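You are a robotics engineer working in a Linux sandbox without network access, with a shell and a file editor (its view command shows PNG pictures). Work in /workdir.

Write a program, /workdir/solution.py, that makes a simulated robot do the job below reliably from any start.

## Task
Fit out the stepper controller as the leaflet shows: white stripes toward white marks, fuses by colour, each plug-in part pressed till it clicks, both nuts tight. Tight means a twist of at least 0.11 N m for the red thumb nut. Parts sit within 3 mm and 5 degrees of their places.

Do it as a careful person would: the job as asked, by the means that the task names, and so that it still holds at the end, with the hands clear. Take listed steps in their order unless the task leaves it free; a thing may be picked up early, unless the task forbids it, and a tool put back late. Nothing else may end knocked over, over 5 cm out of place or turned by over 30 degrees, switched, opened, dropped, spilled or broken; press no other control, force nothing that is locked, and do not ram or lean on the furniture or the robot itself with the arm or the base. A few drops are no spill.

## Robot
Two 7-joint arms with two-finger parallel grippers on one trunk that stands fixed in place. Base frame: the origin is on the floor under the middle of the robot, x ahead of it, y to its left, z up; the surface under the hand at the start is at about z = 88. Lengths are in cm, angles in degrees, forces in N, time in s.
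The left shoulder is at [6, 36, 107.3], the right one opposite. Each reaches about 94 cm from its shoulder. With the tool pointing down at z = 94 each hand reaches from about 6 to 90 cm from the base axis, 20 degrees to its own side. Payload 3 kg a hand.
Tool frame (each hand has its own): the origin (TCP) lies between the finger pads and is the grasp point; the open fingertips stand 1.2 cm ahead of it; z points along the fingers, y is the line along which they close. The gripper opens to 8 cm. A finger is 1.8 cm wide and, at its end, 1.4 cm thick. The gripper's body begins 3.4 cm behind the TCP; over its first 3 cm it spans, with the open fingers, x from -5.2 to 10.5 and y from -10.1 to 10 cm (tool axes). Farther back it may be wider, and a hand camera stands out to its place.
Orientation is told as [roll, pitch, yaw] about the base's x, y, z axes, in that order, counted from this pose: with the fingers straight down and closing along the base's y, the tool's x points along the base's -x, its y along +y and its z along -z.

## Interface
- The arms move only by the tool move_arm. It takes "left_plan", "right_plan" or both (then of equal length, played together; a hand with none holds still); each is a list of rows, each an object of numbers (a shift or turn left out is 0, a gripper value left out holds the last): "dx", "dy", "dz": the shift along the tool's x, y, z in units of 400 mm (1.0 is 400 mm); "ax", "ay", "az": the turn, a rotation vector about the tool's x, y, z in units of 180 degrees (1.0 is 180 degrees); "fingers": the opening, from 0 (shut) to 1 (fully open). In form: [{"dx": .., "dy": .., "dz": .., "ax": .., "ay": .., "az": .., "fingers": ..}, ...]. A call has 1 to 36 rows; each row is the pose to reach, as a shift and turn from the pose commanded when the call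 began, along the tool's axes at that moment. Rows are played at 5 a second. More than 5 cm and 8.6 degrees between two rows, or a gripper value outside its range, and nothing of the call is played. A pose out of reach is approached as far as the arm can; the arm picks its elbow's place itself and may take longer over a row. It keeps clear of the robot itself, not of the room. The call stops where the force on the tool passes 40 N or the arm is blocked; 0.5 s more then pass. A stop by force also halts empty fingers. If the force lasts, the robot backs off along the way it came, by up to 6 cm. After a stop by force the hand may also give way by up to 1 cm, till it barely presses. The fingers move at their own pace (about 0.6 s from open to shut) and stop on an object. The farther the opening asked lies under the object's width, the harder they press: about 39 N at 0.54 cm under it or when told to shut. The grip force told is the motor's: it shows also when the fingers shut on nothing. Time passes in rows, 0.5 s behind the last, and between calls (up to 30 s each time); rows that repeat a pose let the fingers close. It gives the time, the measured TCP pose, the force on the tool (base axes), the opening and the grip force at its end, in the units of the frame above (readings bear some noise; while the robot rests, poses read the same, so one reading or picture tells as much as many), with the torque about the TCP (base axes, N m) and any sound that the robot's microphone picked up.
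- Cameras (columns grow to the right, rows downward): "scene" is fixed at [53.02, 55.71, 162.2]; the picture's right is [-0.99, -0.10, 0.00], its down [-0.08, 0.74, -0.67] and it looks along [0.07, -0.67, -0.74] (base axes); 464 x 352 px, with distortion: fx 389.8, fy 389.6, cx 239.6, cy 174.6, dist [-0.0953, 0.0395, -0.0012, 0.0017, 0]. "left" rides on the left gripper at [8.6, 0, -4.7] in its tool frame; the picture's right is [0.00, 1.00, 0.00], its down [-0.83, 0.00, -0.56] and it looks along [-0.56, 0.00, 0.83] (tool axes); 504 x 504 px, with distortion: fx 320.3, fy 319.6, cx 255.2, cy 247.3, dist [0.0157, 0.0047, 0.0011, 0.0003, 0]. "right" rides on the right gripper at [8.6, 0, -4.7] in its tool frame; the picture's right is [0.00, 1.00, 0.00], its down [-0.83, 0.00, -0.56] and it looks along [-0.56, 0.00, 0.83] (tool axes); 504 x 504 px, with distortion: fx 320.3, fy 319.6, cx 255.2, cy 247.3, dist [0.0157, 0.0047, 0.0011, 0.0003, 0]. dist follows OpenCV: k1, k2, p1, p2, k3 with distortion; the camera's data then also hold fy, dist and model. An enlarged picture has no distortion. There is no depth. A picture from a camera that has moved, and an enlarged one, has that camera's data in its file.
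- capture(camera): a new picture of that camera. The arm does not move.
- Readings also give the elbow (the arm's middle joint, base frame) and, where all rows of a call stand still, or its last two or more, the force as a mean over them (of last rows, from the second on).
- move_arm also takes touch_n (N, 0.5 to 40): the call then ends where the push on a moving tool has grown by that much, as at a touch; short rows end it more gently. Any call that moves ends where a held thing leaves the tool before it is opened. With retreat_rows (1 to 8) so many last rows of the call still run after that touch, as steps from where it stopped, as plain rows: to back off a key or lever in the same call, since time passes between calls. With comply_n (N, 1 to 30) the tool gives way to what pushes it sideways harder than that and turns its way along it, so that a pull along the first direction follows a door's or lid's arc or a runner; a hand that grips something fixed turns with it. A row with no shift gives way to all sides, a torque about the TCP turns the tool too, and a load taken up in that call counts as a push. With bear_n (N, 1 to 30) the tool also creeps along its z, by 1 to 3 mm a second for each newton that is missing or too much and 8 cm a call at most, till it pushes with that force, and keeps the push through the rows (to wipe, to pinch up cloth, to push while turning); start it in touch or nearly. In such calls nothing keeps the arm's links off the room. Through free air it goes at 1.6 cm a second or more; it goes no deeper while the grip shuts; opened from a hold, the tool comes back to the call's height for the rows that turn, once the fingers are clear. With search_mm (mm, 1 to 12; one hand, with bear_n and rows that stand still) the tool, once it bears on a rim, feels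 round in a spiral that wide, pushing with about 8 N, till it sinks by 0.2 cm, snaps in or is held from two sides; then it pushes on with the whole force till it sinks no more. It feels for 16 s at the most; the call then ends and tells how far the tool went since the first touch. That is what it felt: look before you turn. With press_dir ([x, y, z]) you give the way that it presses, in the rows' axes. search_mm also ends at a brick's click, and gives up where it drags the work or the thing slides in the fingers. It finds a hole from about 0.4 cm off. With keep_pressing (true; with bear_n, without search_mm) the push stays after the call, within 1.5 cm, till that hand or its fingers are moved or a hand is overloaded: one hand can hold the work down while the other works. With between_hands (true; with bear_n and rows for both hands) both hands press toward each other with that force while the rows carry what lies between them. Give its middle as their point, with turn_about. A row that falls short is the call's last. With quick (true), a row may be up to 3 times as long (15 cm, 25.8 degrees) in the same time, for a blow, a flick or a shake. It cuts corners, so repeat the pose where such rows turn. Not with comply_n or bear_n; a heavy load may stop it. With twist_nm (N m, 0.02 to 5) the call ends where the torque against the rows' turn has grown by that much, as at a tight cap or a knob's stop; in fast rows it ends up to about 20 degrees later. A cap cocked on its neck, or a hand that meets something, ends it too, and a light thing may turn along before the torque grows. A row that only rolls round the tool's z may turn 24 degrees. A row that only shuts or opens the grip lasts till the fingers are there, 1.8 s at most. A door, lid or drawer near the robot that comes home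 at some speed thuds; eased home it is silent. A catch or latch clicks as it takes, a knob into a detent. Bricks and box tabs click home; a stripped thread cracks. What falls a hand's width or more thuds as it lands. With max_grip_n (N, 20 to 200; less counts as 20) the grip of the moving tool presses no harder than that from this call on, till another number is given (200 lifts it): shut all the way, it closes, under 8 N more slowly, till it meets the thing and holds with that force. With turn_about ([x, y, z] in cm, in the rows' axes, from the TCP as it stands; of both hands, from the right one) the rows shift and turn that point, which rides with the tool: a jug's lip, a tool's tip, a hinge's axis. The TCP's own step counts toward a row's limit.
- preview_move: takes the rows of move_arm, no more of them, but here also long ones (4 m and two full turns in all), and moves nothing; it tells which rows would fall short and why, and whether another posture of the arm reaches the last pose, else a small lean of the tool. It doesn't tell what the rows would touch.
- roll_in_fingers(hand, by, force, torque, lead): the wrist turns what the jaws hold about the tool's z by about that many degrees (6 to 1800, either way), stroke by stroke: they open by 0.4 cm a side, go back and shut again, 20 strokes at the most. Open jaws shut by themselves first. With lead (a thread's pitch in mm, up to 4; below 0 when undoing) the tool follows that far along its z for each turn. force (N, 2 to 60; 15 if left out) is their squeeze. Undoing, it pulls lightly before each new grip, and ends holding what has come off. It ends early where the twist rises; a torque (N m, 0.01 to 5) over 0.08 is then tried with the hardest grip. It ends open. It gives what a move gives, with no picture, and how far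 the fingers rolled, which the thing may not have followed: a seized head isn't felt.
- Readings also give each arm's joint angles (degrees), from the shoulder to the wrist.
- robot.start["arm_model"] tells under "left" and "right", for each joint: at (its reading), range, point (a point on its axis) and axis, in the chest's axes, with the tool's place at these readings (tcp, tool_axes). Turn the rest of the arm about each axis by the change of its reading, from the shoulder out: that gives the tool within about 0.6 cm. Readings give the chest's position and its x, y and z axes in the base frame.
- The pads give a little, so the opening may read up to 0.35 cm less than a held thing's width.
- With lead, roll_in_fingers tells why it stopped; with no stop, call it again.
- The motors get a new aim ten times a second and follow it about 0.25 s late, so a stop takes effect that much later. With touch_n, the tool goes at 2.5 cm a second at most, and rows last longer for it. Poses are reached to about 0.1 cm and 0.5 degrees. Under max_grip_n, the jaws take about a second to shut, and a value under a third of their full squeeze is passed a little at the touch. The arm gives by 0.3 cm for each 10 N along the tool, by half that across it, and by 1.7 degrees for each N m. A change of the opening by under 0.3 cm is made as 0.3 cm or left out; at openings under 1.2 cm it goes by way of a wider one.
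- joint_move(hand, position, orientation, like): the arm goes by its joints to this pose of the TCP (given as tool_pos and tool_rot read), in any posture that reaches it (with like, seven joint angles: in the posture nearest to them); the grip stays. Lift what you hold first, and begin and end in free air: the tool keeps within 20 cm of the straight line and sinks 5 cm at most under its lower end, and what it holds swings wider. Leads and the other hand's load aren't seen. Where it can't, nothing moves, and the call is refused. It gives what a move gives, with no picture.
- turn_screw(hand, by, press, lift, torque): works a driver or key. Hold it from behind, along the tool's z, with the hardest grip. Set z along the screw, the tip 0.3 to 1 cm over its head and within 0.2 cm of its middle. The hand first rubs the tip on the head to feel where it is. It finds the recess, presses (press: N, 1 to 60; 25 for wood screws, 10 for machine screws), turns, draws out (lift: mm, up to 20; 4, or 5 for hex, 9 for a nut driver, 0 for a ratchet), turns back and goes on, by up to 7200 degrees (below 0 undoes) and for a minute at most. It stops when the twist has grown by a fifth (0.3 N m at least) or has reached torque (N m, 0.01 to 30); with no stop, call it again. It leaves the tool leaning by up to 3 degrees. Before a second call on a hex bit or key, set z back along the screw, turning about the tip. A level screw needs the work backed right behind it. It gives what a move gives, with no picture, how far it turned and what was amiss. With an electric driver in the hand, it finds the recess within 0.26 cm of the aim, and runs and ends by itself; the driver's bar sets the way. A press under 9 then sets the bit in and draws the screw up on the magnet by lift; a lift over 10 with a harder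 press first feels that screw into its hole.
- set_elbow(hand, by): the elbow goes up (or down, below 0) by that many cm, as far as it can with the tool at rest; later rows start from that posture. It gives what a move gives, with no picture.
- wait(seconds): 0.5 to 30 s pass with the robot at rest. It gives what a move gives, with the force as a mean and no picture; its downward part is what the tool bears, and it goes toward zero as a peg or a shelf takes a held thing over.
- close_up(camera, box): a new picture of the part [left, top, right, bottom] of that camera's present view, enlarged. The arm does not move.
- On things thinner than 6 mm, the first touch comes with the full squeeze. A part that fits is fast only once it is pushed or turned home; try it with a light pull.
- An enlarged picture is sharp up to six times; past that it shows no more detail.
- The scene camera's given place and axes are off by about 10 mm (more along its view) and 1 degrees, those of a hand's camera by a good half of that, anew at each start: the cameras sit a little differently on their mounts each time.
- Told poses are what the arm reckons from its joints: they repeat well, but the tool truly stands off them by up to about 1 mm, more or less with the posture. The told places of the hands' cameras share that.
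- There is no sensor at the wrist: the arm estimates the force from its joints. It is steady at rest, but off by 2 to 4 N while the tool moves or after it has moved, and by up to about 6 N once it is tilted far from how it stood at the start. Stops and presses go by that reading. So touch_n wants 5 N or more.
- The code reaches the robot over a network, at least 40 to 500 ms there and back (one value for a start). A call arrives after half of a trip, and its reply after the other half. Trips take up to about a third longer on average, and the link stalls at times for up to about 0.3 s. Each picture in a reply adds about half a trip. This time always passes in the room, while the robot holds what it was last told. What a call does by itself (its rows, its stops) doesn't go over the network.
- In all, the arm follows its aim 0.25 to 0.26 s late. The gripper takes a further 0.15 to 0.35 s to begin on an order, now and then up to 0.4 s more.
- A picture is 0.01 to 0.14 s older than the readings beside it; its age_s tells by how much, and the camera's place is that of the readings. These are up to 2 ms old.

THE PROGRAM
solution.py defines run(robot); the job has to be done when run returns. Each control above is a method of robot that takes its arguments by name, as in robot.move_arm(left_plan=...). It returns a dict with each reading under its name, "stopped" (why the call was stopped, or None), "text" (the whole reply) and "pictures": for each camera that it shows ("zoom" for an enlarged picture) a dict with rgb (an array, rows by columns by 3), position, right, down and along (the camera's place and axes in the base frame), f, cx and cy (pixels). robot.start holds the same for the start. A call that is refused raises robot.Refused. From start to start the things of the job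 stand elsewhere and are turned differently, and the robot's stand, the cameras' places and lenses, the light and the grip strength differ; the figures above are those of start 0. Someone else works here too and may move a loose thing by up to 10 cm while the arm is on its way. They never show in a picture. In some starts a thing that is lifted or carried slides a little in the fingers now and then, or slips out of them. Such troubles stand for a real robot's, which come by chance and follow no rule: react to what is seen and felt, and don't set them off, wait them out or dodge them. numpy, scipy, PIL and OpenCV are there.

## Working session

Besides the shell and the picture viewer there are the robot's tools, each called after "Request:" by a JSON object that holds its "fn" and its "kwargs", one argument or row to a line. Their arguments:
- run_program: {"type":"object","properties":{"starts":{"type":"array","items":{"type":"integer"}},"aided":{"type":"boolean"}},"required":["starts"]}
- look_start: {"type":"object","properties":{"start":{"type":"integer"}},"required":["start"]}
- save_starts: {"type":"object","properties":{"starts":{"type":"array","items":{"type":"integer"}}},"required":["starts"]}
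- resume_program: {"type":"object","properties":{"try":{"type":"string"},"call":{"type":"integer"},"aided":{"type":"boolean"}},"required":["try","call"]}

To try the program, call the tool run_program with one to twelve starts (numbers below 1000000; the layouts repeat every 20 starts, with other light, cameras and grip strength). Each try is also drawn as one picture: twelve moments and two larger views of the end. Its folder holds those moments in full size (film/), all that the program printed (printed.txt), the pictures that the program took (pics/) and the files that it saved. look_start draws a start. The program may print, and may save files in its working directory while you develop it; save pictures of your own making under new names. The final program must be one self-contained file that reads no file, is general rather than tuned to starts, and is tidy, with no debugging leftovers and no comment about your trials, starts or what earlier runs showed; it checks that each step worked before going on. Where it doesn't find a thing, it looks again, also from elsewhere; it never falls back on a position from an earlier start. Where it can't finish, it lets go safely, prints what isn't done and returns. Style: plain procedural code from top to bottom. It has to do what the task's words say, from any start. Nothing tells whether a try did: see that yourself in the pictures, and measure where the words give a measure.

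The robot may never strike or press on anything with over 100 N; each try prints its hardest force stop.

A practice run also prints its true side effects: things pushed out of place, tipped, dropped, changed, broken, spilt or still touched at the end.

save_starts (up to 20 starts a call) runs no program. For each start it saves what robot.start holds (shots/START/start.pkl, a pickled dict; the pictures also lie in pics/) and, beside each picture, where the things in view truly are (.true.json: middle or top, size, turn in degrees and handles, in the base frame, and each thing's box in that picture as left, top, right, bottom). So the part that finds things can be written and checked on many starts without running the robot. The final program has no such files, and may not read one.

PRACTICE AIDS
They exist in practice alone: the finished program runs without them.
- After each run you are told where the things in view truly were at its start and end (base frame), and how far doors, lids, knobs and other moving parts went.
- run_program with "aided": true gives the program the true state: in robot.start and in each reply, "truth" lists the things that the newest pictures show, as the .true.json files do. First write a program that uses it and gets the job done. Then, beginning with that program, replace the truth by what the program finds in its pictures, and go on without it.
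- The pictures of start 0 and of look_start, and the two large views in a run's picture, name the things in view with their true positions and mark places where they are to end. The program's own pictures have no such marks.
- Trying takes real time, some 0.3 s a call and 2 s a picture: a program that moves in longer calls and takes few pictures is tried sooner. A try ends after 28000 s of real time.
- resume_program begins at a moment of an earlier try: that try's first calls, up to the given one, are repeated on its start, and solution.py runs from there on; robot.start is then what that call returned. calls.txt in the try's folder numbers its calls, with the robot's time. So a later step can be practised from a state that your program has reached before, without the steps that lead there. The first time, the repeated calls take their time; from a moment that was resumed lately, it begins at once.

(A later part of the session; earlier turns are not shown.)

```bash
cd /workdir; grep -n "DROP\|Not done\|Trying\|SLIP\|Trace\|Error\|join" runs/029_*/log.txt | cut -c1-200; cat tmp/blk.py
```

```text
runs/029_start106/log.txt:1:    c2 join l position=[36, 46, 116] orientation=[0, 0, -45] like=[-16, -45, 0, 145, 0, 80, -62] [36.0, 46.0, 115.95]  F [-1.4, 0.7, 1.2] Tz 0.07 w 8.0 | 
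runs/029_start106/log.txt:4:    c31 join l position=[36, 46, 116] orientation=[0, 0, -45] like=[-16, -45, 0, 145, 0, 80, -62] [-57.67 -33.8   21.75]  F [0.6, -0.1, 0.7] Tz 0.04 w 8.0 | 
runs/029_start106/log.txt:33:[v031] Trying again: the terminal block is not where it was seen
runs/029_start106/log.txt:34:    c70 join r position=[36, -46, 116] orientation=[0, 0, 45] like=[-16, -45, 0, 145, 0, 80, -62] [ 34.4  -32.59  21.81]  F [1.4, -0.5, 0.5] Tz 0.1 w 2.39 | 
runs/029_start106/log.txt:53:    c173 join r position=[36, -46, 116] orientation=[0, 0, 45] like=[-16, -45, 0, 145, 0, 80, -62] [ 34.38 -32.63  21.85]  F [0.4, 1.5, 1.2] Tz -0.06 w 7.97 | 
runs/029_start106/log.txt:58:    c193 join l position=[36, 46, 116] orientation=[0, 0, -45] like=[-16, -45, 0, 145, 0, 80, -62] [-57.54 -33.78  21.77]  F [0.5, -0.9, 0.3] Tz -0.07 w 8.0 | 
runs/029_start106/log.txt:68:DROP terminal block 0.60 [-7.83  4.4   3.99] []
runs/029_start106/log.txt:69:Trying again: the right hand did not get the terminal block to where it was sent
runs/029_start106/log.txt:73:[v089] [v090] [v091] [v092] [v093] [v094] [v095] [v096] [v097] [v098] [v099] [v100] [v101] [v102] [v103] [v104] [v105] [v106] [v107] [v108] [v109] [v110] [v111] [v112] [v1
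runs/029_start106/log.txt:74:[v116] [v117] [v118] [v119] [v120] [v121] [v122] [v123] [v124] [v125] [v126] [v127] [v128] [v129] [v130] [v131] [v132] [v133] Not done: no terminal block was found
runs/029_start106/log.txt:86:DROP terminal block 0.28 [-23.38   1.16   1.99] []
runs/029_start106/log.txt:87:Trying again: the left hand did not get the terminal block to where it was sent
runs/029_start106/log.txt:88:    c329 join r position=[36, -46, 116] orientation=[0, 0, 45] like=[-16, -45, 0, 145, 0, 80, -62] [ 34.37 -32.62  21.75] h=19.47 F [0.9, -0.8, 0.6] Tz 0.01 w 1.71 | 
runs/029_start106/log.txt:107:Trying again: the terminal block did not go home
runs/029_start106/log.txt:118:Trying again: the terminal block did not go home
runs/029_start106/log.txt:129:Trying again: the terminal block did not go home
runs/029_start106/log.txt:140:Trying again: the terminal block did not go home
runs/029_start106/log.txt:143:Not done: the terminal block could not be fitted
runs/029_start106/log.txt:163:    c525 join l position=[36, 46, 116] orientation=[0, 0, -45] like=[-16, -45, 0, 145, 0, 80, -62] [-57.71 -33.82  21.84] h=19.34 F [0.6, -0.6, 0.6] Tz 0.14 w 2.48 | 
runs/029_start106/log.txt:165:DROP driver 0.52 [-6.14 -3.9   4.96] []
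runs/029_start106/log.txt:166:Trying again: the right hand did not get the driver to where it was sent
runs/029_start106/log.txt:170:    c543 join r position=[36, -46, 116] orientation=[0, 0, 45] like=[-16, -45, 0, 145, 0, 80, -62] [ 34.35 -32.65  21.79] h=19.28 F [1.1, 0.5, 0.8] Tz 0.13 w 7.94 | 
runs/029_start106/log.txt:214:Not done: no hand can bring the blue fuse to its place
runs/029_start106/log.txt:247:DROP pillar 0.33 [-19.     3.84   2.65] []
runs/029_start106/log.txt:248:Trying again: the left hand did not get the pillar to where it was sent
runs/029_start106/log.txt:271:    c777 join r position=[36, -46, 116] orientation=[0, 0, 45] like=[-16, -45, 0, 145, 0, 80, -62] [ 34.38 -32.63  21.79] h=16.86 F [0.8, 0.1, -0.5] Tz 0.09 w 2.08 | 
runs/029_start88/log.txt:1:    c2 join l position=[36, 46, 116] orientation=[0, 0, -45] like=[-16, -45, 0, 145, 0, 80, -62] [35.99, 45.96, 115.99]  F [0.0, -0.8, 1.2] Tz -0.06 w 8.01 | 
runs/029_start88/log.txt:3:[v008] [v009] [v010] [v011]     c28 join l position=[36, 46, 116] orientation=[0, 0, -45] like=[-16, -45, 0, 145, 0, 80, -62] [-46.47 -23.29  21.76]  F [-0.2, -0.4, 1.2] Tz 
runs/029_start88/log.txt:8:[v015] [v016] [v017] [v018]     c40 join l position=[36, 46, 116] orientation=[0, 0, -45] like=[-16, -45, 0, 145, 0, 80, -62] [-46.15 -23.25  21.76]  F [-0.4, 0.0, 0.8] Tz -
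runs/029_start88/log.txt:40:[v028] Trying again: the terminal block is not where it was seen
runs/029_start88/log.txt:54:SLIP
runs/029_start88/log.txt:55:[v036] DROP terminal block 0.74 [-7.88  4.4   3.8 ] []
runs/029_start88/log.txt:56:Trying again: the left hand did not get the terminal block to where it was sent
runs/029_start88/log.txt:69:DROP terminal block 0.31 [-21.87   1.5    1.85] []
runs/029_start88/log.txt:70:Trying again: the left hand did not get the terminal block to where it was sent
runs/029_start88/log.txt:102:DROP driver 0.76 [ 3.65 -3.9   3.7 ] []
runs/029_start88/log.txt:103:Trying again: the left hand did not get the driver to where it was sent
runs/029_start88/log.txt:111:    c251 join r position=[36, -46, 116] orientation=[0, 0, 45] like=[-16, -45, 0, 145, 0, 80, -62] [ 45.54 -29.17  21.8 ] h=19.32 F [-0.5, -0.9, 1.6] Tz 0.04 w 2.13 | 
runs/029_start88/log.txt:191:DROP pillar 0.69 [-12.81   1.82   4.6 ] []
runs/029_start88/log.txt:192:Trying again: the left hand did not get the pillar to where it was sent
runs/029_start88/log.txt:200:SLIP
runs/029_start88/log.txt:201:[v104] Trying again: the left hand did not get the pillar to where it was sent
runs/029_start88/log.txt:216:    c461 join l position=[36, 46, 116] orientation=[0, 0, -45] like=[-16, -45, 0, 145, 0, 80, -62] [-46.13 -23.63  21.78] h=17.01 F [0.1, -1.0, 1.5] Tz 0.13 w 3.51 | 
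runs/029_start89/log.txt:1:    c2 join l position=[36, 46, 116] orientation=[0, 0, -45] like=[-16, -45, 0, 145, 0, 80, -62] [36.03, 45.98, 116.0]  F [-0.7, -0.1, 0.7] Tz 0.02 w 8.01 | 
runs/029_start89/log.txt:28:[v026] Trying again: the terminal block is not where it was seen
runs/029_start89/log.txt:133:DROP relay 0.63 [ 8.08 -3.9   5.32] []
runs/029_start89/log.txt:134:Trying again: the right hand did not get the relay to where it was sent
runs/029_start89/log.txt:148:    c322 join r position=[36, -46, 116] orientation=[0, 0, 45] like=[-16, -45, 0, 145, 0, 80, -62] [ 55.57 -31.16  21.94] h=19.74 F [-0.9, 0.3, -0.3] Tz 0.17 w 2.69 | 
runs/029_start89/log.txt:160:DROP relay 0.80 [ 6.56 -3.9   5.32] []
runs/029_start89/log.txt:161:Trying again: the right hand did not get the relay to where it was sent
runs/029_start89/log.txt:165:Trying again: the relay was not between the fingers as it should be
runs/029_start89/log.txt:191:DROP pillar 0.83 [9.3  0.77 8.2 ] []
runs/029_start89/log.txt:192:Trying again: the right hand did not get the pillar to where it was sent
runs/029_start89/log.txt:195:    c478 join r position=[36, -46, 116] orientation=[0, 0, 45] like=[-16, -45, 0, 145, 0, 80, -62] [ 55.59 -31.13  21.9 ] h=19.37 F [-1.1, 1.9, 1.5] Tz 0.13 w 7.95 | 
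runs/029_start89/log.txt:207:DROP bridge 0.47 [-3.4   6.34  4.44] []
runs/029_start89/log.txt:208:Trying again: the left hand did not get the bridge to where it was sent
runs/029_start89/log.txt:220:    c560 join r position=[36, -46, 116] orientation=[0, 0, 45] like=[-16, -45, 0, 145, 0, 80, -62] [ 55.54 -31.1   21.9 ] h=18.75 F [-1.2, -0.7, 0.9] Tz 0.18 w 7.95 | 
runs/029_start89/log.txt:228:[v166] [v167] [v168]     c582 join l position=[36, 46, 116] orientation=[0, 0, -45] like=[-16, -45, 0, 145, 0, 80, -62] [-36.37 -32.48  21.78] h=18.73 F [1.0, 0.2, 0.2] Tz
runs/029_start89/log.txt:230:[v186] Not done: no bridge was found
runs/029_start89/log.txt:239:    c618 join l position=[36, 46, 116] orientation=[0, 0, -45] like=[-16, -45, 0, 145, 0, 80, -62] [-36.44 -32.24  21.76] h=16.82 F [0.0, -0.7, -0.9] Tz 0.12 w 2.1 | 
runs/029_start90/log.txt:100:DROP driver 0.24 [-23.38  -4.53   1.95] ['heard: thud, thud']
runs/029_start90/log.txt:101:Trying again: the left hand did not get the driver to where it was sent
runs/029_start90/log.txt:108:[v104] [v105] [v106] [v107] [v108] [v109] [v110] [v111] Not done: no driver was found
runs/029_start90/log.txt:144:DROP relay 0.33 [15.24 -1.95  1.95] []
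runs/029_start90/log.txt:145:Trying again: the right hand did not get the relay to where it was sent
runs/029_start90/log.txt:177:SLIP
runs/029_start90/log.txt:178:[v134] DROP nut 0.58 [5.85 0.11 6.8 ] []
runs/029_start90/log.txt:179:Trying again: the right hand did not get the nut to where it was sent
runs/029_start90/log.txt:190:DROP nut 0.55 [17.43  0.21  1.25] []
runs/029_start90/log.txt:191:Trying again: the right hand did not get the nut to where it was sent
runs/029_start91/log.txt:1:    c2 join l position=[36, 46, 116] orientation=[0, 0, -45] like=[-16, -45, 0, 145, 0, 80, -62] [36.02, 46.0, 116.01]  F [0.5, -0.2, 1.9] Tz 0.01 w 8.0 | 
runs/029_start91/log.txt:3:[v008] [v009] [v010]     c26 join l position=[36, 46, 116] orientation=[0, 0, -45] like=[-16, -45, 0, 145, 0, 80, -62] [-41.57 -22.77  21.86]  F [-0.7, -0.5, 1.2] Tz -0.04 w
runs/029_start91/log.txt:38:DROP terminal block 0.24 [-15.66   1.84   1.85] []
runs/029_start91/log.txt:39:Trying again: the left hand did not get the terminal block to where it was sent
runs/029_start91/log.txt:89:DROP driver 0.70 [ 0.28 -3.9   3.7 ] []
runs/029_start91/log.txt:90:Trying again: the left hand did not get the driver to where it was sent
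runs/029_start91/log.txt:109:DROP driver 0.28 [-17.58  -4.21   1.95] []
runs/029_start91/log.txt:110:Trying again: the left hand did not get the driver to where it was sent
runs/029_start91/log.txt:183:DROP bridge 0.48 [-3.41  6.34  4.44] []
runs/029_start91/log.txt:184:Trying again: the left hand did not get the bridge to where it was sent
runs/029_start91/log.txt:185:[v085] [v086] [v087] [v088] [v089] [v090] [v091] [v092] [v093]     c394 join l position=[36, 46, 116] orientation=[0, 0, -45] like=[-16, -45, 0, 145, 0, 80, -62] [-41.55 -
runs/029_start91/log.txt:193:    c439 join r position=[36, -46, 116] orientation=[0, 0, 45] like=[-16, -45, 0, 145, 0, 80, -62] [ 50.54 -18.88  21.8 ] h=18.85 F [-1.6, 1.9, 0.4] Tz 0.15 w 8.0 | 
runs/029_start91/log.txt:195:[v151] [v152] [v153] [v154] Not done: no bridge was found
import sys,re,glob
# print the log blocks that have a DROP / SLIP / trouble
lim=int(sys.argv[1])
for d in sorted(sum([glob.glob('/workdir/runs/'+a+'*') for a in sys.argv[2:]],[])):
    t=open(d+'/log.txt').read(); print('####',d.split('/')[-1])
    for blk in t.split('== ')[1:]:
        if not re.search('DROP|SLIP|Trying|Not done|Traceback',blk): continue
        out=[]
        for l in blk.split('\n'):
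            l=re.sub(r'(\[v\d+\] )+(\[v\d+\])',r'..\2',l)
            if l.startswith('    c'):
                m=re.match(r'\s+(c\d+) (\w+) (\w)(.*?) \[(.*?)\].*?F \[(.*?)\].*w ([\d.]+) \|(.*)',l)
                if not m[8].strip() or 'snap' in m[8] and 'stopped' not in m[8]: 
                    out.append(('!' if 'snap' in m[8] else '.')); continue
                out.append(f' <{m[1]}{m[4]} [{" ".join(m[5].split())}] {m[8].strip()[:70]}>'); continue
            if re.match(r"(\.\.)?(\[v\d+\] )?m \D+ 0\.[12]",l.strip()) or 'to where it was sent' in l: continue
            l=re.sub(r'hold \([^)]*\)(t\d+)? ','',l); l=re.sub(r'board ([\d.]+) \([^)]*\) j3.*',r'b\1',l); l=re.sub(r' at \[.*\] c \[[^]]*\]','',l); l=l.replace('terminal block','term').replace('Trying again: the','T:')
            l=re.sub(r'(\d\.\d)\d(?=[,|])',r'\1',l); l=re.sub(r'\|([-\d]+)\.\d,([-\d]+)\.\d,([-\d]+)\.\d\)',r'|\1,\2,\3)',l)
            out.append('\n  '+l.strip())
        s=''.join(out); print('==',s[:lim].strip()+(' ...' if len(s)>lim else ''))
```

```bash
cd /workdir; python3 tmp/blk.py 3800 029_start106 029_start89 029_start91 | cut -c1-230 | grep -v "join\|^$" | head -230
```

```text
#### 029_start106
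== term [5.1 4.4] call 47 t=189
  plan left g 2 w1.15 from (-13.4,-0.0,-3.7|0,0,-0) L0 to (-15.0,5.5,-3.7|0,0,0) L0
  [v026] m term 0.81 (-13.4,-0.0,-3.7|0,0,-0)
  [v027] held 0.59 (0.0,0.0,-0.0|-0,0,0)      c57 move l bear_n=5 [-15.35   5.49  -1.48]  F [0.1, -0.1, 5.4] Tz 0.09 w 1.08 |
  ..[v030] INSPECT term 0.74 (-14.9,5.4,-3.7|-0,0,0) t=238
  plan right g 2 w1.15 from (-14.9,5.4,-3.7|0,0,0) L5 to (5.1,4.4,0.1|0,0,0) L5
  [v031] T: term is not where it was seen.
  [v032] m term 0.37 (-20.4,11.8,-3.1|89,-0,-1)t90
  ..[v035] INSPECT term 0.40 (-20.5,9.3,-3.0|-94,2,-4)t95 t=310
  plan left g 1 w2.03 from (-20.5,9.3,-3.1|-90,2,-2)t90 L9 to (-22.0,8.4,-3.1|-90,-0,-0)t90 L9
  [v036] held 0.30 (-0.0,0.0,-0.0|0,0,-0)      c87 move l bear_n=5 [-21.9   10.15  -2.28]  F [-0.6, 0.5, 4.2] Tz 0.08 w 2.01 |
  ..[v039] INSPECT term 0.41 (-21.9,8.6,-3.1|-0,-131,-121)t95 t=404
  plan left g 1 w2.03 from (-21.9,8.6,-3.1|0,-127,-127)t90 L0 to (-4.4,-5.4,0.0|0,0,180) L90
  [v040] held 0.14 (0.0,0.0,0.4|-0,-0,-0) SLID     c104 move l bear_n=5 [-4.49 -6.03  1.3 ]  F [-1.8, -0.7, 5.6] Tz 0.46 w 2.01 |
  ..[v043] INSPECT term 0.78 (-4.5,-5.2,1.8|0,179,-0)t179 t=502
  plan right g 1 w2.03 from (-4.5,-5.2,1.8|0,180,-0)t180 L0 to (-4.4,-6.5,0.5|-90,-0,-0)t90 L90
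  [v044] held 0.78 (0.0,-0.0,-0.0|-0,0,-0)      c123 move r bear_n=5 [-4.35 -5.92  1.38]  F [1.1, -0.7, 6.2] Tz 0.05 w 2.01 |
  ..[v047] INSPECT term 0.74 (-4.3,-6.6,0.6|-1,-125,-127)t89 t=585
  plan left g 1 w2.03 from (-4.3,-6.6,0.5|0,127,127)t90 L0 to (-16.0,5.5,-3.1|69,69,69)t90 L0
  [v048] held 0.65 (-0.0,0.0,-0.0|0,0,0)      c144 move l bear_n=5 [-15.1    5.49  -2.49]  F [-0.4, 1.3, 6.0] Tz 0.05 w 2.01 |
  ..[v051] INSPECT term 0.72 (-16.0,5.4,-3.2|69,69,69)t90 t=685
  plan right g 1 w2.03 from (-16.0,5.4,-3.1|69,69,69)t90 L0 to (-4.4,-5.4,0.0|0,0,180) L90
  [v052] held 0.75 (-0.0,-0.0,0.0|-0,0,-0)      c162 move r bear_n=5 [-4.39 -6.1   1.73]  F [-0.3, 0.2, 6.3] Tz 0.02 w 2.01 |
  ..[v055] INSPECT term 0.78 (-4.3,-5.3,0.0|0,0,-180) t=767
  plan left g 1 w2.07 from (-4.3,-5.3,0.0|-0,-0,-180) L0 to (-15.0,5.5,-3.7|0,0,0) L0.
  [v056] m term 0.68 (-4.3,-5.3,0.0|0,0,179)
  [v057] held 0.59 (-0.0,0.0,-0.0|-0,0,0)      c183 move l bear_n=5 [-14.96   5.57  -1.56]  F [0.0, -0.7, 4.5] Tz 0.09 w 2.01 |
  ..[v060] INSPECT term 0.78 (-14.9,5.4,-3.7|-0,-0,-0) t=851
  plan right g 2 w1.15 from (-14.9,5.4,-3.7|0,0,-0) L0 to (5.1,4.4,0.1|0,0,0) L0.
  [v061] m term 0.77 (-14.9,5.4,-3.7|0,0,-0)
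  [v062] held 0.50 (-0.0,-0.0,-0.0|0,0,-0)  b0.67..!
  SHORT right [ 0.05  0.22  1.78 -0.5  -0.1  -0.  ] [-2.7, 32.9, 22.9, 87.5, -13.6, 62.3, -66.4]
== term [1.7 4.4] call 207 t=916
  plan right g 2 w1.15 from (-18.0,-0.0,-3.7|0,-0,-0) L10 to (1.7,4.4,0.1|0,0,-0) L10
  [v063] m term 0.83 (-18.0,-0.0,-3.7|0,0,-0)
  DROP term 0.60 [-7.83  4.4   3.99] []
  ..[v088] INSPECT term 0.03 (-12.0,3.9,-0.7|108,94,1)t144 t=1266
  ..[v133] Not done: no term was found
== term [-5.1  4.4] call 319 t=1698
  plan left g 2 w1.15 from (-27.2,-0.0,-3.7|0,-0,0) L10 to (-5.1,4.4,0.1|0,0,-0) L10
  [v136] m term 0.75 (-27.2,-0.0,-3.7|-0,0,-0)
  DROP term 0.28 [-23.38   1.16   1.99] [].
  [v137] m term 0.68 (-23.6,2.3,-3.1|1,127,127)t90
  ..[v140] INSPECT term 0.80 (-23.6,2.4,-3.2|2,125,128)t89 t=1762
  plan left g 0 w2.55 from (-23.6,2.4,-3.1|1,126,126)t90 L0 to (-23.0,1.5,-3.1|69,69,69)t90 L0
  [v141] held 0.54 (-0.0,0.0,-0.0|-0,0,0)      c346 move l bear_n=5 [-22.04   1.5   -2.54] h=-4.80 F [-2.1, 0.6, 6.2] Tz 0.05 w 2.42 |
  ..[v144] INSPECT term 0.76 (-23.1,1.5,-3.1|67,68,70)t88 t=1839
  plan right g 1 w2.03 from (-23.1,1.5,-3.1|69,69,69)t90 L0 to (-4.4,-5.4,0.0|0,0,179) L90
  [v145] held 0.25 (-0.0,-0.0,0.5|-0,-0,-0) SLID     c363 move r touch_n=7 [-4.4  -6.01  2.49] h=0.21 F [0.8, 0.0, 1.4] Tz 0.06 w 2.01 | stopped in row 3 (right hand): the force on the tool changed by as much as was asked. <c365 b
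  ..[v148] INSPECT term 0.79 (-4.3,-5.5,0.0|-0,0,-0) t=1968
  plan right g 2 w1.15 from (-4.3,-5.5,0.0|0,0,-0) L0 to (-5.1,4.4,0.1|0,0,-0) L0
  [v149] m term 0.72 (-4.4,-5.5,-0.0|0,0,-1)
  [v150] held 0.49 (0.0,-0.0,0.0|0,0,-0)  b0.53 <c383 touch_n=7 [-5.1 4.49 4.08] stopped in row 2 (right hand): the force on the tool changed by as muc>.
  [v151] held 0.50 (-0.0,0.0,0.0|0,0,-0)  b0.53 <c389 touch_n=7 [-5.04 4.38 4.07] stopped in row 2 (right hand): the force on the tool changed by as muc>.
  T: term did not go home
  [v152] held 0.57 (-0.0,0.0,0.0|0,0,-0)      c396 move r bear_n=5 [-4.38 -5.6   2.23] h=-0.07 F [-0.9, -1.9, 4.9] Tz 0.15 w 1.08 |
  ..[v155] INSPECT term 0.78 (-4.3,-5.6,0.0|-0,-0,-1) t=2074
  plan right g 2 w1.15 from (-4.3,-5.6,0.0|0,0,-1) L0 to (-5.0,4.4,0.1|0,0,0) L0
  [v156] m term 0.75 (-4.3,-5.6,-0.0|-0,-0,-1)
  [v157] held 0.50 (0.0,-0.0,0.0|0,0,-0)  b0.56 <c413 touch_n=7 [-5.16 4.46 4.1] stopped in row 2 (right hand): the force on the tool changed by as muc>.
  [v158] held 0.50 (-0.0,-0.0,0.0|0,0,-0)  b0.55 <c419 touch_n=7 [-5.14 4.43 4.07] stopped in row 1 (right hand): the force on the tool changed by as muc>.
  T: term did not go home
  [v159] held 0.57 (-0.0,0.0,0.0|0,0,0)      c426 move r bear_n=5 [-4.31 -5.66  2.18] h=-0.12 F [0.1, -0.4, 5.0] Tz 0.14 w 1.08 |
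  ..[v162] INSPECT term 0.77 (-4.2,-5.6,0.0|-1,-0,-1) t=2171
  plan right g 2 w1.15 from (-4.2,-5.6,0.0|0,0,-1) L0 to (-5.0,4.4,0.1|0,0,0) L0
  [v163] m term 0.73 (-4.2,-5.6,-0.0|-0,-0,-1)
  [v164] held 0.50 (-0.0,-0.0,-0.0|-0,0,-0)  b0.66 <c443 touch_n=7 [-5.24 4.5 4.12] stopped in row 1 (right hand): the force on the tool changed by as muc>.
  [v165] held 0.48 (-0.0,-0.0,0.0|-0,0,0)  b0.70 <c449 touch_n=7 [-5.16 4.42 4.14] stopped in row 2 (right hand): the force on the tool changed by as muc>.
  T: term did not go home
  [v166] held 0.59 (-0.0,0.0,0.0|0,0,-0)      c456 move r bear_n=5 [-4.26 -5.64  2.21] h=-0.12 F [-0.3, -0.8, 5.3] Tz 0.02 w 1.08 |
  ..[v169] INSPECT term 0.78 (-4.2,-5.6,0.0|-0,-0,-1) t=2265
  plan right g 2 w1.15 from (-4.2,-5.6,0.0|0,0,-1) L0 to (-5.1,4.4,0.1|0,0,0) L0
  [v170] m term 0.74 (-4.2,-5.6,-0.0|0,0,-1)
  [v171] held 0.46 (0.0,-0.0,0.0|0,0,-0)  b0.71 <c473 touch_n=7 [-5.1 4.43 4.11] stopped in row 2 (right hand): the force on the tool changed by as muc>.
  [v172] held 0.48 (0.0,-0.0,0.0|0,0,-0)  b0.71 <c479 touch_n=7 [-5.04 4.38 4.1] stopped in row 2 (right hand): the force on the tool changed by as muc>.
  T: term did not go home
  [v173] held 0.57 (-0.0,0.0,0.0|0,0,-0)      c486 move r bear_n=5 [-4.18 -5.68  2.18] h=-0.09 F [0.6, -0.2, 4.4] Tz -0.02 w 1.08 |
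  ..[v176] INSPECT term 0.79 (-4.2,-5.6,0.0|-0,-0,-1) t=2359
  Not done: the term could not be fitted
== driver [5.1 0.3] call 523 t=2475
  plan right g 2 w1.40 from (-13.4,-4.6,-3.7|-0,-0,0) L5 to (5.0,0.3,0.1|0,0,0) L5.
  [v181] m driver 0.61 (-13.3,-4.6,-3.7|-0,-0,-0)
  DROP driver 0.52 [-6.14 -3.9   4.96] []
  [v182] m driver 0.54 (-4.2,-0.9,0.8|-130,-15,-105)t102
  ..[v185] INSPECT driver 0.75 (-4.2,-1.3,1.3|-132,-15,-95)t108 t=2549
  plan left g 0 w2.27 from (-4.2,-1.3,1.3|-132,-15,-95)t108 L12 to (-14.2,1.4,-2.9|-0,-95,-0)t95 L3.
  [v186] held 0.15 (-0.0,-0.1,-0.0|0,0,-0)      c553 move l bear_n=5 [-15.07   1.37  -1.87] h=-4.36 F [-0.3, 0.6, 4.5] Tz 0.2 w 1.92 |
  ..[v189] INSPECT driver 0.60 (-14.2,1.0,-2.9|-12,-95,-12)t96 t=2624
  plan left g 1 w2.09 from (-14.2,1.0,-2.9|-12,-94,-11)t95 L9 to (-4.4,-2.2,0.0|0,0,-90) L86
  [v190] held 0.57 (-0.0,-0.0,-0.0|0,0,0)      c570 move l bear_n=5 [-4.35 -3.    2.07] h=-0.43 F [-2.1, -0.5, 5.2] Tz 0.54 w 1.3 |
  ..[v193] INSPECT driver 0.81 (-4.4,-2.1,0.0|0,0,-90) t=2701
  plan right g 2 w1.40 from (-4.4,-2.2,0.0|-0,-0,-90) L0 to (5.0,0.3,0.1|0,0,0) L0
  [v194] m driver 0.72 (-4.4,-2.2,0.0|0,0,-89)
  [v195] held 0.73 (0.0,-0.0,0.0|0,-0,-0)  b0.65..!
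  SHORT right [ 0.06  0.17  1.67 -0.6   0.3  -0.  ] [-20.6, 31.6, 44.2, 97.5, -24.9, 61.4, -58.1]
== blue fuse [-4.4 -3.9] call 650 t=2932
  Not done: no hand can bring the blue fuse to its place
== pillar [-8.   0.3] call 704 t=3108
  plan left g 2 w1.40 from (-22.6,4.9,-3.7|0,0,0) L0 to (-8.0,0.1,0.0|0,0,0) L0
  [v212] m pillar 0.83 (-22.6,5.0,-3.7|0,0,0)
  DROP pillar 0.33 [-19.     3.84   2.65] []
  [v213] m pillar 0.62 (-19.0,3.7,-3.7|0,0,0)
  ..[v216] INSPECT pillar 0.72 (-19.0,3.8,-0.7|0,-179,-0)t180 t=3146
  plan left g 2 w1.40 from (-19.0,3.8,-3.7|-0,-0,-179) L0 to (-8.0,0.1,0.0|-0,-0,-179) L0
  [v217] m pillar 0.86 (-19.0,3.8,-3.7|0,0,0)
  [v218] held 0.72 (-0.0,0.0,-0.0|-0,0,-0)  b0.43.
#### 029_start89
== term [5.1 4.4] call 46 t=203
  plan left g 2 w1.15 from (-13.4,-0.1,-3.7|0,0,-0) L0 to (5.1,4.4,0.1|0,0,0) L0
  [v026] T: term is not where it was seen
  [v027] m term 0.54 (-16.3,6.0,-3.7|0,0,5)
  ..[v030] INSPECT term 0.78 (-16.3,5.9,-3.7|-0,0,5) t=239
  plan left g 2 w1.15 from (-16.3,6.0,-3.7|0,0,5) L0 to (5.1,4.4,0.1|0,0,0) L0
  [v031] m term 0.84 (-16.4,6.0,-3.7|-0,-0,5)
  [v032] held 0.57 (-0.0,0.0,-0.0|-0,0,-0)  b0.69..!
  SHORT left [ 0.   -0.06  1.26  0.4   0.4   0.  ] [-0.7, 44.8, 39.1, 74.1, -28.4, 70.5, -51.0]
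== relay [ 1.8 -3.9] call 240 t=990
  plan right g 2 w1.95 from (13.3,-0.0,-3.7|0,0,-0) L0 to (1.8,-3.9,0.1|0,0,-0) L0
  [v057] m relay 0.87 (13.4,-0.0,-3.7|0,0,0)
  DROP relay 0.63 [ 8.08 -3.9   5.32] []
  [v058] m relay 0.44 (6.0,-2.2,0.0|0,0,91)
  ..[v061] INSPECT relay 0.82 (6.0,-0.9,0.4|44,47,-79)t59 t=1062
  plan right g 0 w2.50 from (6.0,-0.9,0.4|44,47,-79)t59 L0 to (14.9,2.5,-3.2|44,47,-79)t59 L0
  [v062] held 0.29 (-0.0,-0.0,0.2|-0,0,0) SLID     c267 move r bear_n=5 [15.18  1.08 -1.02] h=-3.22 F [-0.9, 0.6, 4.2] Tz 0.11 w 1.88 |
  ..[v065] INSPECT relay 0.85 (14.6,1.5,-3.0|48,79,-49)t90 t=1156
  plan right g 0 w2.59 from (14.6,1.5,-3.0|49,80,-49)t90 L12 to (13.8,1.5,-3.0|0,90,0)t90 L12
  [v066] held 0.24 (-0.0,0.1,-0.0|-0,-0,0)      c284 move r bear_n=5 [14.41  1.26 -2.14] h=-4.34 F [-3.6, 1.1, 5.6] Tz 0.22 w 1.93 |
  ..[v069] INSPECT relay 0.84 (14.1,1.4,-2.9|-12,89,13)t90 t=1229
  plan right g 0 w1.97 from (14.1,1.4,-3.0|-12,89,12)t90 L0 to (13.8,1.5,-3.0|0,90,0)t90 L0
  [v070] held 0.55 (-0.0,0.0,-0.0|-0,-0,-0)      c301 move r bear_n=5 [15.02  1.56 -2.45] h=-4.64 F [-1.0, 0.3, 5.3] Tz 0.07 w 1.88 |
  ..[v073] INSPECT relay 0.83 (13.9,1.6,-3.0|2,89,-2)t89 t=1306
  plan right g 1 w1.93 from (13.9,1.6,-3.0|2,90,-2)t90 L0 to (-1.3,-5.2,0.0|0,0,89) L90
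  [v074] held 0.64 (-0.0,-0.0,0.0|-0,0,-0)      c318 move r bear_n=5 [-1.33 -5.79  1.88] h=-0.32 F [0.0, -2.2, 5.2] Tz 0.29 w 1.88 |.
  ..[v077] INSPECT relay 0.87 (-1.3,-5.2,0.0|-0,0,89) t=1395
  plan left g 2 w1.95 from (-1.3,-5.2,0.0|0,0,89) L0 to (1.8,-3.9,0.1|0,0,-0) L0
  [v078] m relay 0.80 (-1.3,-5.2,0.0|0,0,89)
  [v079] held 0.78 (0.0,0.0,0.0|0,0,-0)  b0.75..!
  SHORT left [ 0.1  -0.16  1.56  0.8   0.3   0.  ] [-9.5, 26.8, 40.8, 102.2, -20.4, 58.5, -51.7]
== relay [ 5.  -3.9] call 342 t=1451
  plan right g 2 w1.95 from (18.0,-0.0,-3.7|0,0,-0) L0 to (5.0,-3.8,0.1|0,0,-0) L0
  [v080] m relay 0.87 (18.0,-0.0,-3.7|0,0,-0)
  DROP relay 0.80 [ 6.56 -3.9   5.32] []
  [v081] m relay 0.40 (4.7,-3.1,0.9|78,-66,-61)t96
  ..[v084] INSPECT relay 0.82 (4.9,-3.6,1.9|83,-80,-58)t108 t=1510
  plan right g 1 w1.51 from (4.9,-3.6,1.9|83,-80,-58)t108 L0 to (16.1,1.5,-2.1|83,-80,-58)t108 L0
  T: relay was not between the fingers as it should be
  [v085] m relay 0.35 (3.4,-4.4,0.7|-79,63,73)t92
  ..[v088] INSPECT relay 0.82 (4.9,-3.7,2.0|83,-83,-58)t110 t=1572
  plan right g 0 w1.52 from (4.9,-3.7,2.0|83,-83,-58)t110 L0 to (16.0,1.5,-2.1|83,-83,-58)t110 L0
  [v089] held 0.66 (0.0,0.0,0.0|0,0,-0)      c386 move r bear_n=5 [15.03  1.5  -1.73] h=-4.23 F [-1.6, 0.8, 4.5] Tz 0.09 w 1.48 |
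  ..[v092] INSPECT relay 0.86 (16.2,1.5,-2.7|70,-69,-69)t90 t=1633
  plan right g 0 w2.41 from (16.2,1.5,-2.7|69,-69,-69)t90 L12 to (13.8,1.5,-2.7|69,69,69)t90 L12
  [v093] held 0.79 (-0.0,0.0,-0.1|-0,-0,-0) SLID     c403 move r bear_n=5 [15.23  1.67 -2.31] h=-4.81 F [-3.0, -0.6, 4.5] Tz 0.28 w 2.32 |
  ..[v096] INSPECT relay 0.87 (13.7,1.4,-2.8|69,68,69)t90 t=1715
  plan right g 1 w1.51 from (13.7,1.4,-2.7|69,69,69)t90 L0 to (-4.3,-5.4,0.0|0,0,179) L90
  [v097] held 0.74 (-0.0,0.0,-0.0|0,0,-0)      c420 move r bear_n=5 [-4.36 -5.7   1.95] h=-0.55 F [-1.8, -0.2, 4.0] Tz 0.05 w 1.54 |
  ..[v100] INSPECT relay 0.84 (-4.3,-5.3,-0.0|0,-0,-0) t=1783
  plan left g 0 w1.52 from (-4.3,-5.3,0.0|0,0,-0) L0 to (-15.0,-2.5,-3.7|0,0,0) L0
  [v101] m relay 0.72 (-4.3,-5.4,0.0|0,0,-0)
  [v102] held 0.74 (0.0,0.0,0.0|-0,-0,0)      c439 move l bear_n=5 [-14.93  -2.57  -1.27] h=-3.68 F [-0.1, 1.1, 4.7] Tz 0.16 w 1.46 |
  ..[v105] INSPECT relay 0.81 (-14.9,-2.5,-3.6|0,-0,-0) t=1840
  plan left g 2 w1.95 from (-14.9,-2.6,-3.7|0,0,-0) L0 to (5.0,-3.8,0.1|0,0,-0) L0
  [v106] m relay 0.89 (-14.9,-2.5,-3.7|0,0,-0)
  [v107] held 0.76 (0.0,0.0,-0.0|-0,-0,0)  b0.77..!
  SHORT left [ 0.05 -0.26  1.61  0.2   0.5   0.  ] [-6.2, 29.7, 41.2, 98.4, -22.7, 60.2, -47.9]
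== pillar [8.  0.3] call 461 t=1898
  plan right g 2 w1.40 from (22.5,5.0,-3.7|0,0,0) L0 to (8.0,0.3,0.0|0,0,-0) L0
  [v108] m pillar 0.69 (22.6,5.0,-3.7|0,0,0)
  DROP pillar 0.83 [9.3  0.77 8.2 ] []
  ..[v111] INSPECT pillar 0.73 (9.0,0.6,0.0|-0,0,105) t=1935
  plan left g 2 w1.40 from (9.0,0.6,0.0|0,0,-14) L0 to (8.0,0.3,0.0|0,0,-0) L0.
  [v112] m pillar 0.66 (9.0,0.6,-0.0|0,0,-0)
  [v113] held 0.73 (-0.0,0.0,0.0|0,0,0)  b0.55.
== bridge [0.  0.3] call 504 t=2015
  plan left g 2 w3.00 from (0.0,11.0,-2.9|0,0,179) L0 to (0.0,0.3,3.0|-0,-0,-179) L0
  [v116] m bridge 0.53 (-0.0,11.1,-2.9|0,0,-0)
  DROP bridge 0.47 [-3.4   6.34  4.44] []
  ..[v150] INSPECT bridge 0.13 (9.7,23.5,-4.7|-4,2,6) t=2719.
  [v186] Not done: no bridge was found
#### 029_start91
== term [1.7 4.4] call 62 t=242
  plan left g 2 w1.15 from (-17.9,-0.1,-3.7|0,-0,0) L0 to (1.7,4.4,0.1|0,0,-0) L0
  [v028] m term 0.86 (-18.0,-0.0,-3.7|0,0,0)
  DROP term 0.24 [-15.66   1.84   1.85] []
  [v029] m term 0.56 (-15.6,0.1,-3.1|92,1,0)t92
  ..[v032] INSPECT term 0.66 (-15.6,0.1,-3.1|91,2,0)t92 t=302
  plan left g 1 w2.03 from (-15.6,0.1,-3.1|90,1,1)t90 L9 to (-1.4,-5.4,0.0|0,0,180) L81
  [v033] held 0.69 (-0.0,0.0,0.0|0,0,0)      c88 move l bear_n=5 [-1.39 -6.31  2.72] h=0.41 F [-0.3, 0.3, 4.7] Tz -0.16 w 2.0 |
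  ..[v036] INSPECT term 0.77 (-1.4,-5.4,0.0|-0,-0,179) t=401
  plan left g 0 w2.02 from (-1.4,-5.4,0.0|0,0,179) L0 to (-15.0,1.5,-3.7|0,0,0) L0
  [v037] m term 0.78 (-1.4,-5.5,-0.0|0,0,179)
  [v038] held 0.01 (-0.0,0.2,-0.0|0,0,0)      c108 move l bear_n=5 [-15.08   1.28  -1.7 ] h=-4.01 F [1.3, -0.2, 5.2] Tz 0.05 w 1.1 |
  ..[v041] INSPECT term 0.79 (-15.3,1.3,-3.7|-0,0,-28) t=502
  plan left g 2 w1.15 from (-15.3,1.4,-3.7|0,0,-28) L0 to (1.7,4.4,0.1|0,0,-0) L0
  [v042] m term 0.83 (-15.2,1.4,-3.7|0,0,-28)
  [v043] held 0.53 (-0.0,0.0,-0.0|-0,0,0)  b0.66.!
  SHORT left [ 0.   -0.05  0.89  0.4   0.1   0.4 ] [7.0, 23.9, 27.9, 101.1, -12.7, 58.2, -52.7]
== driver [5.1 0.3] call 186 t=782
  plan left g 2 w1.40 from (-13.4,-4.7,-3.7|0,-0,-0) L0 to (5.0,0.3,0.1|0,0,0) L0
  [v052] m driver 0.74 (-13.4,-4.6,-3.7|-0,-0,0)
  DROP driver 0.70 [ 0.28 -3.9   3.7 ] []
  [v053] m driver 0.40 (0.3,-3.8,-0.0|0,-0,3)
  ..[v056] INSPECT driver 0.81 (0.4,-3.9,0.0|0,-5,-0) t=864
  plan left g 2 w1.40 from (0.3,-3.9,0.0|0,0,-0) L0 to (5.0,0.3,0.1|0,0,0) L0
  [v057] m driver 0.62 (0.4,-3.9,-0.0|0,0,-0)
  [v058] held 0.76 (0.0,0.0,0.0|0,0,-0)  b0.70.!
  SHORT left [ 0.17 -0.1   0.87  0.2  -0.1  -0.2 ] [18.0, 19.9, 20.0, 105.1, -8.5, 56.5, -50.3]
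== driver [-1.7  0.3] call 228 t=972
  plan left g 2 w1.40 from (-22.5,-4.7,-3.7|-0,0,-0) L0 to (-1.7,0.2,0.1|0,0,0) L0
  [v061] m driver 0.75 (-22.6,-4.6,-3.7|0,0,-0)
  DROP driver 0.28 [-17.58  -4.21   1.95] []
  [v062] m driver 0.47 (-18.2,-5.2,-3.7|0,0,3)
  ..[v065] INSPECT driver 0.73 (-18.2,-5.2,-3.7|0,-0,3) t=1077
  plan left g 2 w1.40 from (-18.2,-5.2,-3.7|0,0,3) L0 to (-1.7,0.2,0.1|0,0,0) L0
  [v066] m driver 0.75 (-18.3,-5.2,-3.7|0,-0,3)
  [v067] held 0.70 (0.0,0.0,0.0|0,0,0)  b0.64.!
  SHORT left [-0.   -0.1   0.76  0.5  -0.1   0.5 ] [16.5, 13.4, 15.0, 113.4, -4.0, 54.0, -58.7]
== bridge [0.  0.3] call 372 t=1609
  plan left g 2 w3.00 from (0.0,11.0,-2.9|0,0,180) L0 to (0.1,-0.1,3.0|-0,-0,-176) L0
  [v084] m bridge 0.44 (-0.0,11.1,-2.9|0,-0,-0)
  DROP bridge 0.48 [-3.41  6.34  4.44] []
  ..[v127] INSPECT bridge 0.18 (11.9,19.9,-5.1|0,2,7) t=2442.
  ..[v154] Not done: no bridge was found
```

```bash
cd /workdir; cat tmp/mos.py; rm -f tmp/m.png; python3 tmp/mos.py runs/029_start106 64 65 135 150 171 181
```

```text
import sys,cv2,numpy as np,glob
out=sys.argv[1]; n=int(sys.argv[2]); sz=int(sys.argv[3]); fs=sys.argv[4:]
flip=False
if fs[0]=='flip': flip=True; fs=fs[1:]
ims=[]
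for f in fs:
    im=cv2.imread(f)
    if flip: im=im[::-1,::-1].copy()
    im=cv2.resize(im,(sz,sz*im.shape[0]//im.shape[1]),interpolation=cv2.INTER_AREA if sz<im.shape[1] else cv2.INTER_CUBIC)
    o=np.zeros((sz,sz,3),np.uint8); o[:im.shape[0]]=im[:sz]
    cv2.putText(o,f.split('/')[-1][:-4],(4,16),0,0.5,(0,255,255),1); ims.append(o)
while len(ims)%n: ims.append(np.zeros_like(ims[0]))
cv2.imwrite(out,np.vstack([np.hstack(ims[i:i+n]) for i in range(0,len(ims),n)]))[ WARN:0@0.015] global loadsave.cpp:275 findDecoder imread_('135'): can't open/read file: check file path/integrity
Traceback (most recent call last):
  File "/workdir/tmp/mos.py", line 9, in <module>
    im=cv2.resize(im,(sz,sz*im.shape[0]//im.shape[1]),interpolation=cv2.INTER_AREA if sz<im.shape[1] else cv2.INTER_CUBIC)
                            ^^^^^^^^
AttributeError: 'NoneType' object has no attribute 'shape'
```

```bash
cd /workdir; cat > tmp/mm.sh <<'E'
#!/bin/bash
# mm.sh RUN COLS SIZE ids...
cd /workdir; r=$1; c=$2; s=$3; shift 3; rm -f tmp/m.png
python3 tmp/mos.py tmp/m.png $c $s flip $(for i in "$@"; do printf "runs/$r/v%03d.png " $i; done)
E
chmod +x tmp/mm.sh; tmp/mm.sh 029_start106 3 440 64 65 135 150 171 180; sed -n 66,75p runs/029_start106/log.txt | cut -c1-400
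```

```text
  plan right hold (-0.21,0.00,2.34|-15.7,0.0,179.3) g 2 w1.15 from (-18.02,-0.08,-3.75|0.0,-0.0,-0.1) L10 to (1.71,4.42,0.10|0.0,0.0,-0.0) L10
[v063] m terminal block 0.83 (-18.00,-0.08,-3.74|0.0,0.0,-0.3)
DROP terminal block 0.60 [-7.83  4.4   3.99] []
Trying again: the right hand did not get the terminal block to where it was sent
[v064] [v065] [v066] m terminal block 0.24 (-7.60,-5.66,0.00|0.0,-0.0,1.5)
[v067] [v068] [v069] [v070] [v071] [v072] [v073] [v074] [v075] [v076] [v077] m terminal block 0.28 (-12.85,4.11,-3.15|1.8,122.6,130.0)t87
[v078] [v079] [v080] [v081] [v082] [v083] [v084] [v085] [v086] [v087] [v088] INSPECT terminal block 0.03 at [-12.81   5.17  -3.75] c [-11.58   3.48  -1.62] (-12.00,3.94,-0.76|108.5,94.9,1.6)t144 t=1266
[v089] [v090] [v091] [v092] [v093] [v094] [v095] [v096] [v097] [v098] [v099] [v100] [v101] [v102] [v103] [v104] [v105] [v106] [v107] [v108] [v109] [v110] [v111] [v112] [v113] [v114] [v115]     c284 join r position=[36, -46, 116] orientation=[0, 0, 45] like=[-16, -45, 0, 145, 0, 80, -62] [ 34.35 -32.67  21.88] h=19.54 F [1.3, -0.5, -0.1] Tz 0.05 w 8.0 | 
[v116] [v117] [v118] [v119] [v120] [v121] [v122] [v123] [v124] [v125] [v126] [v127] [v128] [v129] [v130] [v131] [v132] [v133] Not done: no terminal block was found
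== terminal block [-1.7  4.4] call 305 t=1638
```

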